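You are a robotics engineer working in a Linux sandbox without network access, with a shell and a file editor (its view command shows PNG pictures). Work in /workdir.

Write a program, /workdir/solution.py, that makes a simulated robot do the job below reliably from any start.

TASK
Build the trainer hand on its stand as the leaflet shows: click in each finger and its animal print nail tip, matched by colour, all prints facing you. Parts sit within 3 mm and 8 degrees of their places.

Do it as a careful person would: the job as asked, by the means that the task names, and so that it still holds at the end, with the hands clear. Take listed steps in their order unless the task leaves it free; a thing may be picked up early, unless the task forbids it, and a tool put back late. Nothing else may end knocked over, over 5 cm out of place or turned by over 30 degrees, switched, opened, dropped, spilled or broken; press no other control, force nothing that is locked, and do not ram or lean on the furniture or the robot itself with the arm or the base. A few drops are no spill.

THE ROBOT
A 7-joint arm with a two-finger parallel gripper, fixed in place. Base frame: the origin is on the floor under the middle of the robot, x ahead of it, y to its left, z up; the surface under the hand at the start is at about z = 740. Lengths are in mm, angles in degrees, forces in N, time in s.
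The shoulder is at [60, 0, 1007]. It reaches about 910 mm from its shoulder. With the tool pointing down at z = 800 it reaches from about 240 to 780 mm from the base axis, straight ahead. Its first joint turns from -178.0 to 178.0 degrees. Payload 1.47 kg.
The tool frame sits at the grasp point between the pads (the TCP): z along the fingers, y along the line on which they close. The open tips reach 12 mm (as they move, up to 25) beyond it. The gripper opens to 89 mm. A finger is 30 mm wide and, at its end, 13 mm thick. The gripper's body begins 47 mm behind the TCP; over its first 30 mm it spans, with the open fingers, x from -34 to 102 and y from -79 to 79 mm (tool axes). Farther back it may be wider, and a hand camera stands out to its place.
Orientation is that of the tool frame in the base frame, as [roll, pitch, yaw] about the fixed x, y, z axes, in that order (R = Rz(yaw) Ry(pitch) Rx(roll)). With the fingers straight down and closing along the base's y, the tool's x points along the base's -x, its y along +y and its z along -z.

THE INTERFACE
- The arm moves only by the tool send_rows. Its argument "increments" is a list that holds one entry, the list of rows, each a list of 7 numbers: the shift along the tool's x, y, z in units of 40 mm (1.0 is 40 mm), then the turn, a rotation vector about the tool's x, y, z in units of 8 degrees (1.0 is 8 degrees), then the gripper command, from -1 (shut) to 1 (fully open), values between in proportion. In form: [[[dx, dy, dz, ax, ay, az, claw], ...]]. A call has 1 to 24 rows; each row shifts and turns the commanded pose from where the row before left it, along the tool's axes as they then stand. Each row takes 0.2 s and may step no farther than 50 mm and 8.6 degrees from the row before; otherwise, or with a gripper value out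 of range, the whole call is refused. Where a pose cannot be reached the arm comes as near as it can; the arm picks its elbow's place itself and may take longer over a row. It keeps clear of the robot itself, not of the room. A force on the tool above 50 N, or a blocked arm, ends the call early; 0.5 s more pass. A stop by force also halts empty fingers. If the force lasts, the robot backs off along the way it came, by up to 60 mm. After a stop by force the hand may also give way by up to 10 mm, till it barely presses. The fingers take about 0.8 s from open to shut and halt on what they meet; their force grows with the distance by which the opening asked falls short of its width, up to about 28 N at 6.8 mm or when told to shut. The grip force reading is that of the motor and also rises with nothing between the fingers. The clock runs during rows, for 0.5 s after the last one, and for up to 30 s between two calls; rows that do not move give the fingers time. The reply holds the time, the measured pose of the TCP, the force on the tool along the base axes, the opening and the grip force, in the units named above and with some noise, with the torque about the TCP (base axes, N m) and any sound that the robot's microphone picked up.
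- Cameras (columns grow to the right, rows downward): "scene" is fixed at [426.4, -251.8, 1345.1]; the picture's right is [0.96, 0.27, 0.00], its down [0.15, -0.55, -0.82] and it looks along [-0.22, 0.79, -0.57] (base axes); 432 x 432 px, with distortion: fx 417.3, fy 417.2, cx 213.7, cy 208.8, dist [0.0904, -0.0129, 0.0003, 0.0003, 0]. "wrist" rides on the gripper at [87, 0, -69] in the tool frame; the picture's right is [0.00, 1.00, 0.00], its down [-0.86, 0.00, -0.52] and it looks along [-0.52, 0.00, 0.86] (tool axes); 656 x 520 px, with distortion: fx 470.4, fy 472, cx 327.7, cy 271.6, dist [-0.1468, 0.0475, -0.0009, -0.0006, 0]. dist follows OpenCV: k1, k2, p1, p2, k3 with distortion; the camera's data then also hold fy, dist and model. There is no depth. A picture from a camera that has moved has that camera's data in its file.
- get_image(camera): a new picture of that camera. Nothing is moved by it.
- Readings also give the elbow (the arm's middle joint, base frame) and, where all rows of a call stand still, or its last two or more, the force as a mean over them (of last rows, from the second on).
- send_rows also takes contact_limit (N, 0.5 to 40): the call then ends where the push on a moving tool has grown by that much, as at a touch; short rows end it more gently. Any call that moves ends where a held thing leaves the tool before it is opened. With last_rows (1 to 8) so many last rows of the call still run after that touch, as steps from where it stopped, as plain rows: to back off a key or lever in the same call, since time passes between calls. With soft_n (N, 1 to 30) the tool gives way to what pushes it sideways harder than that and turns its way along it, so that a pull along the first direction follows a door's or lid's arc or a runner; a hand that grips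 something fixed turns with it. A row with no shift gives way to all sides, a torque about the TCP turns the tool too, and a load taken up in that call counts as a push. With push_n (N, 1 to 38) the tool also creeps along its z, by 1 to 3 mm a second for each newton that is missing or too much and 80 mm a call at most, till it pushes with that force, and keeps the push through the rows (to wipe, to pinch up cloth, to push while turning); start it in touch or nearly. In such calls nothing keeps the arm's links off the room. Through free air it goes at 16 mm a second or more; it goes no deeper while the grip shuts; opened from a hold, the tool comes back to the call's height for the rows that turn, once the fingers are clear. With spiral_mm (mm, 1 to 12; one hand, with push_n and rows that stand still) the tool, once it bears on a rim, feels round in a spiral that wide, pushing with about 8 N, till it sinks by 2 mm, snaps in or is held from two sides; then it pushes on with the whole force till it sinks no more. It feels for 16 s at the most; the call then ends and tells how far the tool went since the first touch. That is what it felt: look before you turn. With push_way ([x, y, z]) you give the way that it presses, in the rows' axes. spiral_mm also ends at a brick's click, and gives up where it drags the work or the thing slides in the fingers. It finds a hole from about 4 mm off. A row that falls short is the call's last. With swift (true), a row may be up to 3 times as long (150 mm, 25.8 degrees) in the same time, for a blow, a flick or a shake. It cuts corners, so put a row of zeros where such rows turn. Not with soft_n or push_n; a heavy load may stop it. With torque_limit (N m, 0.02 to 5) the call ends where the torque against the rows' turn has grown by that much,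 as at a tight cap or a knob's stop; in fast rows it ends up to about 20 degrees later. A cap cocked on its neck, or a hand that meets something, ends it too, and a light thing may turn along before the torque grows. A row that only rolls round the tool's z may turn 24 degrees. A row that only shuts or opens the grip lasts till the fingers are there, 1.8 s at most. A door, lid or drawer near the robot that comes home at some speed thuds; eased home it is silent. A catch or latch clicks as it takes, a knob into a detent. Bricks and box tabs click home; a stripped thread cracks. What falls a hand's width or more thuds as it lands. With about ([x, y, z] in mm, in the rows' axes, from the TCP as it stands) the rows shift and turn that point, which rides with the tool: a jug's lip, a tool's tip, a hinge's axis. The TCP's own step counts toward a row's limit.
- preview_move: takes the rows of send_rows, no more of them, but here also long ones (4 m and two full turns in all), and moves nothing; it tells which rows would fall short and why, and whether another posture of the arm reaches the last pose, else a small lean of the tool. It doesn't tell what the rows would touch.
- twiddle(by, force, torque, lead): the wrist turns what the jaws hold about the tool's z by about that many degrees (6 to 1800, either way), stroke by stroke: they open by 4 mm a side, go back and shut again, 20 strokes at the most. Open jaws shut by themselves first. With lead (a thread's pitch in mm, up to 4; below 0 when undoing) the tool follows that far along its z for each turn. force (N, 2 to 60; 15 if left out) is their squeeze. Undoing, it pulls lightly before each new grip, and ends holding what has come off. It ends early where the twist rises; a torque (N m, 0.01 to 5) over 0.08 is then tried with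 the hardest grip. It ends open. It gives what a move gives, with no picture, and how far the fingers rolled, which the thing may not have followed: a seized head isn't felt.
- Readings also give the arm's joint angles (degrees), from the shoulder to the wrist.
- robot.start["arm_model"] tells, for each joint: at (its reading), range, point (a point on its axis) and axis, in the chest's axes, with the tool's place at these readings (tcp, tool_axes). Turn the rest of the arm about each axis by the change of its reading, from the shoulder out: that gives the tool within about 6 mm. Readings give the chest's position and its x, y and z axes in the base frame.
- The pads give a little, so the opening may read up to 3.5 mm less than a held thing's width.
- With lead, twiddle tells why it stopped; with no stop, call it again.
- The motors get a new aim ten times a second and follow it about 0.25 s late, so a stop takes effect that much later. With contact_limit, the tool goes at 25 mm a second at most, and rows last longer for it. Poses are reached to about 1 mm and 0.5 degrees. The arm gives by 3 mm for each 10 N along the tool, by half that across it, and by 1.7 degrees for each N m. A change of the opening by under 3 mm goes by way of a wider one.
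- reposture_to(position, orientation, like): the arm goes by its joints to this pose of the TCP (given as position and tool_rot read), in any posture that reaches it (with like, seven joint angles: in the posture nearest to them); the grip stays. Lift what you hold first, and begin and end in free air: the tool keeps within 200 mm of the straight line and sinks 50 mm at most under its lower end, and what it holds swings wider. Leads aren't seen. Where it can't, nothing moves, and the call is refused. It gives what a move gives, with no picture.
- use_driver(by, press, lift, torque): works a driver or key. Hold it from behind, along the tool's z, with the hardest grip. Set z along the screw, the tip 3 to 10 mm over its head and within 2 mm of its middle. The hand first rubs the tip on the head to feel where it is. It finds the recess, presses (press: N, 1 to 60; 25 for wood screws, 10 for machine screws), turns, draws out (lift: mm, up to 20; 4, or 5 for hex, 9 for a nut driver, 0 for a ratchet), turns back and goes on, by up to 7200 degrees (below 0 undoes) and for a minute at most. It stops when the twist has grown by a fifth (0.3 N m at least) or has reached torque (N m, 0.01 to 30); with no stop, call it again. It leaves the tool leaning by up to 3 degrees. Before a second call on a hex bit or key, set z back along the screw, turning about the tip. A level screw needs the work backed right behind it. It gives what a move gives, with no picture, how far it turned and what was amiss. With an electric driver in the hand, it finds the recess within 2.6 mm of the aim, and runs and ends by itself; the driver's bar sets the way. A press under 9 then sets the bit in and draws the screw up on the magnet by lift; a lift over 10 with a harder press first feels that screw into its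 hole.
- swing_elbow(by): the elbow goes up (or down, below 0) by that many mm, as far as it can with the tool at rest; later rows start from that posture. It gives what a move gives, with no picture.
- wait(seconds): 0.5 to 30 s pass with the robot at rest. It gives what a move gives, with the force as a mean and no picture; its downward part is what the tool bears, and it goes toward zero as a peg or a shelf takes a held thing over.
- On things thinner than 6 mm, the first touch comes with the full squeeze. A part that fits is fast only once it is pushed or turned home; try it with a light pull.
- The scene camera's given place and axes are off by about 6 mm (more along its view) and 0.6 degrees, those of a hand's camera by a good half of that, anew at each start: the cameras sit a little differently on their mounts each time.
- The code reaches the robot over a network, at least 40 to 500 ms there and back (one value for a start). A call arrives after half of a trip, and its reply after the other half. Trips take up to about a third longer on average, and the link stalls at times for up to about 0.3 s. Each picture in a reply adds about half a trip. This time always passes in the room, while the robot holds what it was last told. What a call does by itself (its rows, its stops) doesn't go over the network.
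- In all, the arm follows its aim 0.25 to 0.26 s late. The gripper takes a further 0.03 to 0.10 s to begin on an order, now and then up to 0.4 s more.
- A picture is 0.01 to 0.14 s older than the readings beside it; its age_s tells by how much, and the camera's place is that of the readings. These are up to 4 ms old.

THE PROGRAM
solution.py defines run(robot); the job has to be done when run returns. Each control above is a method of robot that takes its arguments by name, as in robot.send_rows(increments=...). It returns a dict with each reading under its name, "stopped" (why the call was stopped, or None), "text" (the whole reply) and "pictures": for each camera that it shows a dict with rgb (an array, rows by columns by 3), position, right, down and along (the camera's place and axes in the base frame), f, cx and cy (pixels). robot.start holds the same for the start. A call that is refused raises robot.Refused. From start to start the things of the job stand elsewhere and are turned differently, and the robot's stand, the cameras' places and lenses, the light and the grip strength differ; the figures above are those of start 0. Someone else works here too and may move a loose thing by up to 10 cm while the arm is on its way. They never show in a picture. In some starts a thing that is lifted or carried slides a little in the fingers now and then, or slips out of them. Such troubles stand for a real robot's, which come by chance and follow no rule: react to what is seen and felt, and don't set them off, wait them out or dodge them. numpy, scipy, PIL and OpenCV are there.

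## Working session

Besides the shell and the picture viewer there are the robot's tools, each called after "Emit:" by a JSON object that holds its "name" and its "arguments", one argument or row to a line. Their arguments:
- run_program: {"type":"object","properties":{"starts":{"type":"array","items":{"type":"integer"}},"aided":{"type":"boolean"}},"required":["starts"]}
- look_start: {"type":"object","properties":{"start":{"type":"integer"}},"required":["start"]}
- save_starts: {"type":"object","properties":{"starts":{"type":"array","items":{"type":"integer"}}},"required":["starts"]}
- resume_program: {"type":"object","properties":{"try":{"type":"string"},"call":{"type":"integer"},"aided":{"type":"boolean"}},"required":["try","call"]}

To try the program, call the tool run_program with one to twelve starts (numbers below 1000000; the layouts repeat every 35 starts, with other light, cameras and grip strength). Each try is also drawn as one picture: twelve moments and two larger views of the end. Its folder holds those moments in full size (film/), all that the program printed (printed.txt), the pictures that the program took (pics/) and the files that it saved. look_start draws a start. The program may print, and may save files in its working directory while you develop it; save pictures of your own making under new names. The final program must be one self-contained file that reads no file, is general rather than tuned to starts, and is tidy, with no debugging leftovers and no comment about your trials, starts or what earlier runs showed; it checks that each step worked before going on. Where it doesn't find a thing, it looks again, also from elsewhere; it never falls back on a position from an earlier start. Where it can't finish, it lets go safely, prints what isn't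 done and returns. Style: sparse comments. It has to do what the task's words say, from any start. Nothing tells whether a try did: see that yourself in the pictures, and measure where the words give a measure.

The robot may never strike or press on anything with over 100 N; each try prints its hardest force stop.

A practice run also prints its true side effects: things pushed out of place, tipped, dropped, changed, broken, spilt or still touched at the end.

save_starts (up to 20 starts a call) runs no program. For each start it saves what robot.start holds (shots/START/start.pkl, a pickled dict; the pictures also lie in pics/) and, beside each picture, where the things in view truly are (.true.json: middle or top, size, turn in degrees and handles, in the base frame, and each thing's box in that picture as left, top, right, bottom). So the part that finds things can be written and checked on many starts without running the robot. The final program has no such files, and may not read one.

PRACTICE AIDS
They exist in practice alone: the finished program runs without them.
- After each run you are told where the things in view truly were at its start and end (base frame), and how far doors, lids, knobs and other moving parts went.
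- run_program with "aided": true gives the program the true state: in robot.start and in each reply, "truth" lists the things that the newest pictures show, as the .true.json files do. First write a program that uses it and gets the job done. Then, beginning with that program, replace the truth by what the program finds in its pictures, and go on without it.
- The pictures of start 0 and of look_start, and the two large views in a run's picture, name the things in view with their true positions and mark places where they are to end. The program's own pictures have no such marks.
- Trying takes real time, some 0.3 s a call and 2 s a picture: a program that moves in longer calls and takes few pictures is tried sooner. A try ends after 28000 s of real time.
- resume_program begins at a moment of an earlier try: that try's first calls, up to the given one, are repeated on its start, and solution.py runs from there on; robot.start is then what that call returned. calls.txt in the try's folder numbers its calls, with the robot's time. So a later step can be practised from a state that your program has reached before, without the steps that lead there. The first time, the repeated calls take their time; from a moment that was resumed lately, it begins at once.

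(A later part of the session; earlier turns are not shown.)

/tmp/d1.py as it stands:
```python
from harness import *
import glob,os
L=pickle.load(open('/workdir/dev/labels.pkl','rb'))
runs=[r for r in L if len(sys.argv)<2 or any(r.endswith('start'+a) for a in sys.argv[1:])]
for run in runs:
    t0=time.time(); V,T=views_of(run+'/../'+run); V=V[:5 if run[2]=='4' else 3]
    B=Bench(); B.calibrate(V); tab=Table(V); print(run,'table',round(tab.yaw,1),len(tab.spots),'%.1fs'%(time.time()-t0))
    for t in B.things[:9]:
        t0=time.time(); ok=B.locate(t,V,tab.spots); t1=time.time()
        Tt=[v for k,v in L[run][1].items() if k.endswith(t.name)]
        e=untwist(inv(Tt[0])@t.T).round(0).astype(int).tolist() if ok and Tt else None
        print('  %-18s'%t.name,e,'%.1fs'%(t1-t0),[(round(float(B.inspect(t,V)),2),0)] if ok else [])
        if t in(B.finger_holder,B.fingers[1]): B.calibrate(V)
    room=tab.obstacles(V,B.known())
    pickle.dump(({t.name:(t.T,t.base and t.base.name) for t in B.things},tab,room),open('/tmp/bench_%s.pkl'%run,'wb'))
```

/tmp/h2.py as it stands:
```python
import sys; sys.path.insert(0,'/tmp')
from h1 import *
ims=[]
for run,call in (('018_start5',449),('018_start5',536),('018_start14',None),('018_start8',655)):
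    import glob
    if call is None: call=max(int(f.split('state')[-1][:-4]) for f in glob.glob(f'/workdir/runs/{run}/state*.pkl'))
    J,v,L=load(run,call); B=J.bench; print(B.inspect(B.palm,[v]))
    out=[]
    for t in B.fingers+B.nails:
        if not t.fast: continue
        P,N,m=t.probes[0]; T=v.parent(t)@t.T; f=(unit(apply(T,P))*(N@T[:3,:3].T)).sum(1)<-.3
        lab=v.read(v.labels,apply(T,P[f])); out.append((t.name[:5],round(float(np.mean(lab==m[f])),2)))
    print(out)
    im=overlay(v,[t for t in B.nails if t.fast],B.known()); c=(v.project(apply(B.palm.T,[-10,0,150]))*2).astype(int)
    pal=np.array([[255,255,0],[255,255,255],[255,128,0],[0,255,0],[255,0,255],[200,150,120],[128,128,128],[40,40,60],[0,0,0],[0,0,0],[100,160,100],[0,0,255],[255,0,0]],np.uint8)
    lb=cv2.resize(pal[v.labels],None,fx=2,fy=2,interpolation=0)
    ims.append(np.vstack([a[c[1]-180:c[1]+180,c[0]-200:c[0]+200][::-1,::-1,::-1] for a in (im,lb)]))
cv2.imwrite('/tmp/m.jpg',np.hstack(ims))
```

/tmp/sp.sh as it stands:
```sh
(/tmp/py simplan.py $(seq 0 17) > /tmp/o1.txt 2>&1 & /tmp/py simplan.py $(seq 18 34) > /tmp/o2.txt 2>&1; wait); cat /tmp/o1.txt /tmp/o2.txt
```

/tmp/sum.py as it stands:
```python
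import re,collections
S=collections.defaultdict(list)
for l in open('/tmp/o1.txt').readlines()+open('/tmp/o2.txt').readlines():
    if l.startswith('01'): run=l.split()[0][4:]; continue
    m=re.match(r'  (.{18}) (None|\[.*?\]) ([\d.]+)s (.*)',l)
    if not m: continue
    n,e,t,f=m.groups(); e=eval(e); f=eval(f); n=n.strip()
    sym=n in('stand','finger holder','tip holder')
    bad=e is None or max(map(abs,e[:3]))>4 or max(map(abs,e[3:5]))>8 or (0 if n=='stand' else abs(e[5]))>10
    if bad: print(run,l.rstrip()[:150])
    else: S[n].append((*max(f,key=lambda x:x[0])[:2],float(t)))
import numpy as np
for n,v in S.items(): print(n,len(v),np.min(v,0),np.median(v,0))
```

Emit:
{"name": "run_program", "arguments": {
  "starts": [109,134,113,111]
}}

```text
start 109: the program ran to its end; ended at 943 s after 524 calls; force stops 0; side effects: none; picture: runs/020_start109/film.png
truly, at the start (base frame, mm): hand stand middle [267.0, 500.0, 761.0], turned 68.0 degrees; trainer palm middle [154.0, 615.0, 802.0], turned 8.0 degrees; trainer thumb middle [306.0, 768.0, 750.0], turned 44.0 degrees; leopard nail tip middle [476.0, 331.0, 771.0], turned -56.0 degrees; trainer index finger middle [447.0, 622.0, 750.0], turned -152.0 degrees; zebra nail tip middle [417.0, 419.0, 771.0], turned -56.0 degrees; trainer middle finger middle [277.0, 677.0, 789.0], turned -42.0 degrees; tiger nail tip middle [496.0, 302.0, 771.0], turned -56.0 degrees; trainer ring finger middle [376.0, 587.0, 786.0], turned -42.0 degrees; snake nail tip middle [456.0, 361.0, 771.0], turned -56.0 degrees; trainer little finger middle [343.0, 703.0, 748.0], turned 7.0 degrees; cheetah nail tip middle [437.0, 390.0, 771.0], turned -56.0 degrees; tip holder middle [457.0, 361.0,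 750.0], turned -56.0 degrees; purple stacking jar middle [614.0, 204.0, 756.0], turned 135.0 degrees; finger holder middle [310.0, 647.0, 750.0], turned -42.0 degrees; tower lid middle [677.0, 281.0, 747.0], turned 135.0 degrees
truly, at the end (base frame, mm): hand stand middle [266.0, 500.0, 761.0], turned 141.0 degrees; trainer palm middle [254.0, 509.0, 820.0], turned -39.0 degrees; trainer thumb middle [214.0, 541.0, 861.0], turned -39.0 degrees; leopard nail tip middle [208.0, 540.0, 886.0], turned -39.0 degrees; trainer index finger middle [238.0, 522.0, 905.0], turned -38.0 degrees; zebra nail tip middle [233.0, 520.0, 937.0], turned -38.0 degrees; trainer middle finger middle [257.0, 507.0, 912.0], turned -39.0 degrees; tiger nail tip middle [254.0, 503.0, 948.0], turned -39.0 degrees; trainer ring finger middle [275.0, 492.0, 906.0], turned -38.0 degrees; snake nail tip middle [272.0, 488.0, 939.0], turned -39.0 degrees; trainer little finger middle [294.0, 476.0, 895.0], turned -40.0 degrees; cheetah nail tip middle [293.0, 471.0, 920.0], turned -40.0 degrees; finger holder middle [313.0, 657.0, 750.0], turned -32.0 degrees; tip holder middle [455.0, 359.0, 750.0], turned -56.0 degrees
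Setback: a closer look shows no way to grip the thumb
Setback: the thumb did not go in
Setback: the thumb did not go in
The hand is built.

start 134: the program ran to its end; ended at 1442 s after 902 calls; force stops 0; side effects: none; picture: runs/020_start134/film.png
truly, at the start (base frame, mm): hand stand middle [332.0, 462.0, 761.0], turned -49.0 degrees; trainer palm middle [207.0, 621.0, 802.0], turned -36.0 degrees; trainer thumb middle [392.0, 337.0, 749.0], turned -124.0 degrees; leopard nail tip middle [553.0, 302.0, 771.0], turned -32.0 degrees; trainer index finger middle [436.0, 519.0, 750.0], turned -92.0 degrees; zebra nail tip middle [464.0, 358.0, 771.0], turned -32.0 degrees; trainer middle finger middle [399.0, 645.0, 789.0], turned -45.0 degrees; tiger nail tip middle [583.0, 283.0, 771.0], turned -32.0 degrees; trainer ring finger middle [493.0, 551.0, 786.0], turned -45.0 degrees; snake nail tip middle [523.0, 320.0, 771.0], turned -32.0 degrees; trainer little finger middle [433.0, 696.0, 749.0], turned -12.0 degrees; cheetah nail tip middle [494.0, 339.0, 771.0], turned -32.0 degrees; tip holder middle [524.0, 321.0, 750.0], turned -32.0 degrees
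truly, at the end (base frame, mm): hand stand middle [332.0, 462.0, 761.0], turned -49.0 degrees; trainer palm middle [324.0, 474.0, 820.0], turned -54.0 degrees; trainer thumb middle [294.0, 515.0, 861.0], turned -55.0 degrees; leopard nail tip middle [287.0, 518.0, 886.0], turned -56.0 degrees; trainer index finger middle [121.0, 608.0, 750.0], turned -2.0 degrees; zebra nail tip middle [461.0, 354.0, 771.0], turned -32.0 degrees; trainer middle finger middle [326.0, 471.0, 912.0], turned -53.0 degrees; tiger nail tip middle [322.0, 468.0, 948.0], turned -54.0 degrees; trainer ring finger middle [339.0, 452.0, 906.0], turned -55.0 degrees; snake nail tip middle [336.0, 449.0, 939.0], turned -58.0 degrees; trainer little finger middle [354.0, 432.0, 895.0], turned -55.0 degrees; cheetah nail tip middle [352.0, 426.0, 920.0], turned -57.0 degrees; finger holder middle [428.0, 611.0, 750.0], turned -48.0 degrees; tip holder middle [521.0, 317.0, 750.0], turned -32.0 degrees
Setback: the little finger was put down where the arm was
REFUSED reposture_to it found no way there; nothing moved
Setback: the arm did not get there
REFUSED reposture_to it found no way there; nothing moved
Setback: the arm did not get there
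REFUSED reposture_to it found no way there; nothing moved
Setback: the arm did not get there
REFUSED reposture_to it found no way there; nothing moved
Setback: the arm did not get there
REFUSED reposture_to it found no way there; nothing moved
Setback: the arm did not get there
REFUSED reposture_to it found no way there; nothing moved
Setback: the arm did not get there
REFUSED reposture_to it found no way there; nothing moved
Setback: the arm did not get there
REFUSED reposture_to it found no way there; nothing moved
Setback: the arm did not get there
REFUSED reposture_to it found no way there; nothing moved
Setback: the arm did not get there
REFUSED reposture_to it found no way there; nothing moved
Setback: the arm did not get there
REFUSED reposture_to it found no way there; nothing moved
Setback: the arm did not get there
REFUSED reposture_to it found no way there; nothing moved
Setback: the arm did not get there
Setback: the middle finger did not go in
Setback: the middle finger does not sit well in the jaws
Setback: the finger holder was not met where it was seen
Setback: the finger holder was not met where it was seen
Setback: the finger holder was not met where it was seen
Setback: the finger holder was not met where it was seen
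Not fitted: index finger, zebra nail tip

start 113: the program ran to its end; ended at 255 s after 123 calls; force stops 0; side effects: none; picture: runs/020_start113/film.png
truly, at the start (base frame, mm): hand stand middle [295.0, 373.0, 761.0], turned -46.0 degrees; trainer palm middle [229.0, 489.0, 802.0], turned 46.0 degrees; trainer thumb middle [145.0, 376.0, 750.0], turned 156.0 degrees; leopard nail tip middle [518.0, 302.0, 771.0], turned -62.0 degrees; trainer index finger middle [344.0, 466.0, 750.0], turned 61.0 degrees; zebra nail tip middle [468.0, 395.0, 771.0], turned -62.0 degrees; trainer middle finger middle [328.0, 574.0, 789.0], turned -45.0 degrees; tiger nail tip middle [535.0, 271.0, 771.0], turned -62.0 degrees; trainer ring finger middle [422.0, 480.0, 786.0], turned -45.0 degrees; snake nail tip middle [501.0, 333.0, 771.0], turned -62.0 degrees; trainer little finger middle [444.0, 559.0, 749.0], turned -87.0 degrees; cheetah nail tip middle [484.0, 364.0, 771.0], turned -62.0 degrees
truly, at the end (base frame, mm): hand stand middle [295.0, 373.0, 761.0], turned -46.0 degrees; trainer palm middle [199.0, 631.0, 756.0], turned -26.0 degrees; trainer thumb middle [145.0, 376.0, 750.0], turned 156.0 degrees; leopard nail tip middle [518.0, 302.0, 771.0], turned -62.0 degrees; trainer index finger middle [344.0, 466.0, 750.0], turned 61.0 degrees; zebra nail tip middle [468.0, 395.0, 771.0], turned -62.0 degrees; trainer middle finger middle [330.0, 575.0, 789.0], turned -46.0 degrees; tiger nail tip middle [535.0, 271.0, 771.0], turned -62.0 degrees; trainer ring finger middle [421.0, 479.0, 786.0], turned -47.0 degrees; snake nail tip middle [501.0, 333.0, 771.0], turned -62.0 degrees; trainer little finger middle [444.0, 559.0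, 749.0], turned -87.0 degrees; cheetah nail tip middle [484.0, 364.0, 771.0], turned -62.0 degrees; finger holder middle [361.0, 544.0, 750.0], turned -46.0 degrees; tip holder middle [501.0, 333.0, 750.0], turned -62.0 degrees
Setback: the palm slipped out
Not fitted: palm, thumb, index finger, little finger, ring finger, middle finger, leopard nail tip, cheetah nail tip, zebra nail tip, snake nail tip, tiger nail tip

start 111: the program ran to its end; ended at 611 s after 357 calls; force stops 0; side effects: none; picture: runs/020_start111/film.png
truly, at the start (base frame, mm): hand stand middle [249.0, 513.0, 761.0], turned 126.0 degrees; trainer palm middle [131.0, 650.0, 802.0], turned 116.0 degrees; trainer thumb middle [319.0, 575.0, 753.0], turned 103.0 degrees; leopard nail tip middle [407.0, 290.0, 771.0], turned -67.0 degrees; trainer index finger middle [390.0, 660.0, 750.0], turned -153.0 degrees; zebra nail tip middle [366.0, 387.0, 771.0], turned -67.0 degrees; trainer middle finger middle [292.0, 680.0, 789.0], turned -45.0 degrees; tiger nail tip middle [421.0, 258.0, 771.0], turned -67.0 degrees; trainer ring finger middle [387.0, 586.0, 786.0], turned -45.0 degrees; snake nail tip middle [393.0, 323.0, 771.0], turned -67.0 degrees; trainer little finger middle [327.0, 646.0, 778.0], turned -45.0 degrees; cheetah nail tip middle [379.0, 355.0, 771.0], turned -67.0 degrees; finger holder middle [324.0, 649.0, 750.0], turned -45.0 degrees
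truly, at the end (base frame, mm): hand stand middle [249.0, 513.0, 761.0], turned 142.0 degrees; trainer palm middle [238.0, 521.0, 820.0], turned -39.0 degrees; trainer thumb middle [198.0, 553.0, 861.0], turned -39.0 degrees; leopard nail tip middle [190.0, 553.0, 886.0], turned -38.0 degrees; trainer index finger middle [222.0, 534.0, 905.0], turned -38.0 degrees; zebra nail tip middle [217.0, 532.0, 937.0], turned -37.0 degrees; trainer middle finger middle [240.0, 519.0, 912.0], turned -39.0 degrees; tiger nail tip middle [237.0, 516.0, 948.0], turned -38.0 degrees; trainer ring finger middle [258.0, 505.0, 906.0], turned -38.0 degrees; snake nail tip middle [257.0, 500.0, 939.0], turned -36.0 degrees; trainer little finger middle [278.0, 489.0, 895.0], turned -39.0 degrees; cheetah nail tip middle [278.0, 483.0, 920.0], turned -42.0 degrees; tip holder middle [391.0, 321.0, 750.0], turned -67.0 degrees; finger holder middle [323.0, 650.0, 750.0], turned -45.0 degrees
REFUSED reposture_to it found no way there; nothing moved
Setback: the arm did not get there
The hand is built.
```

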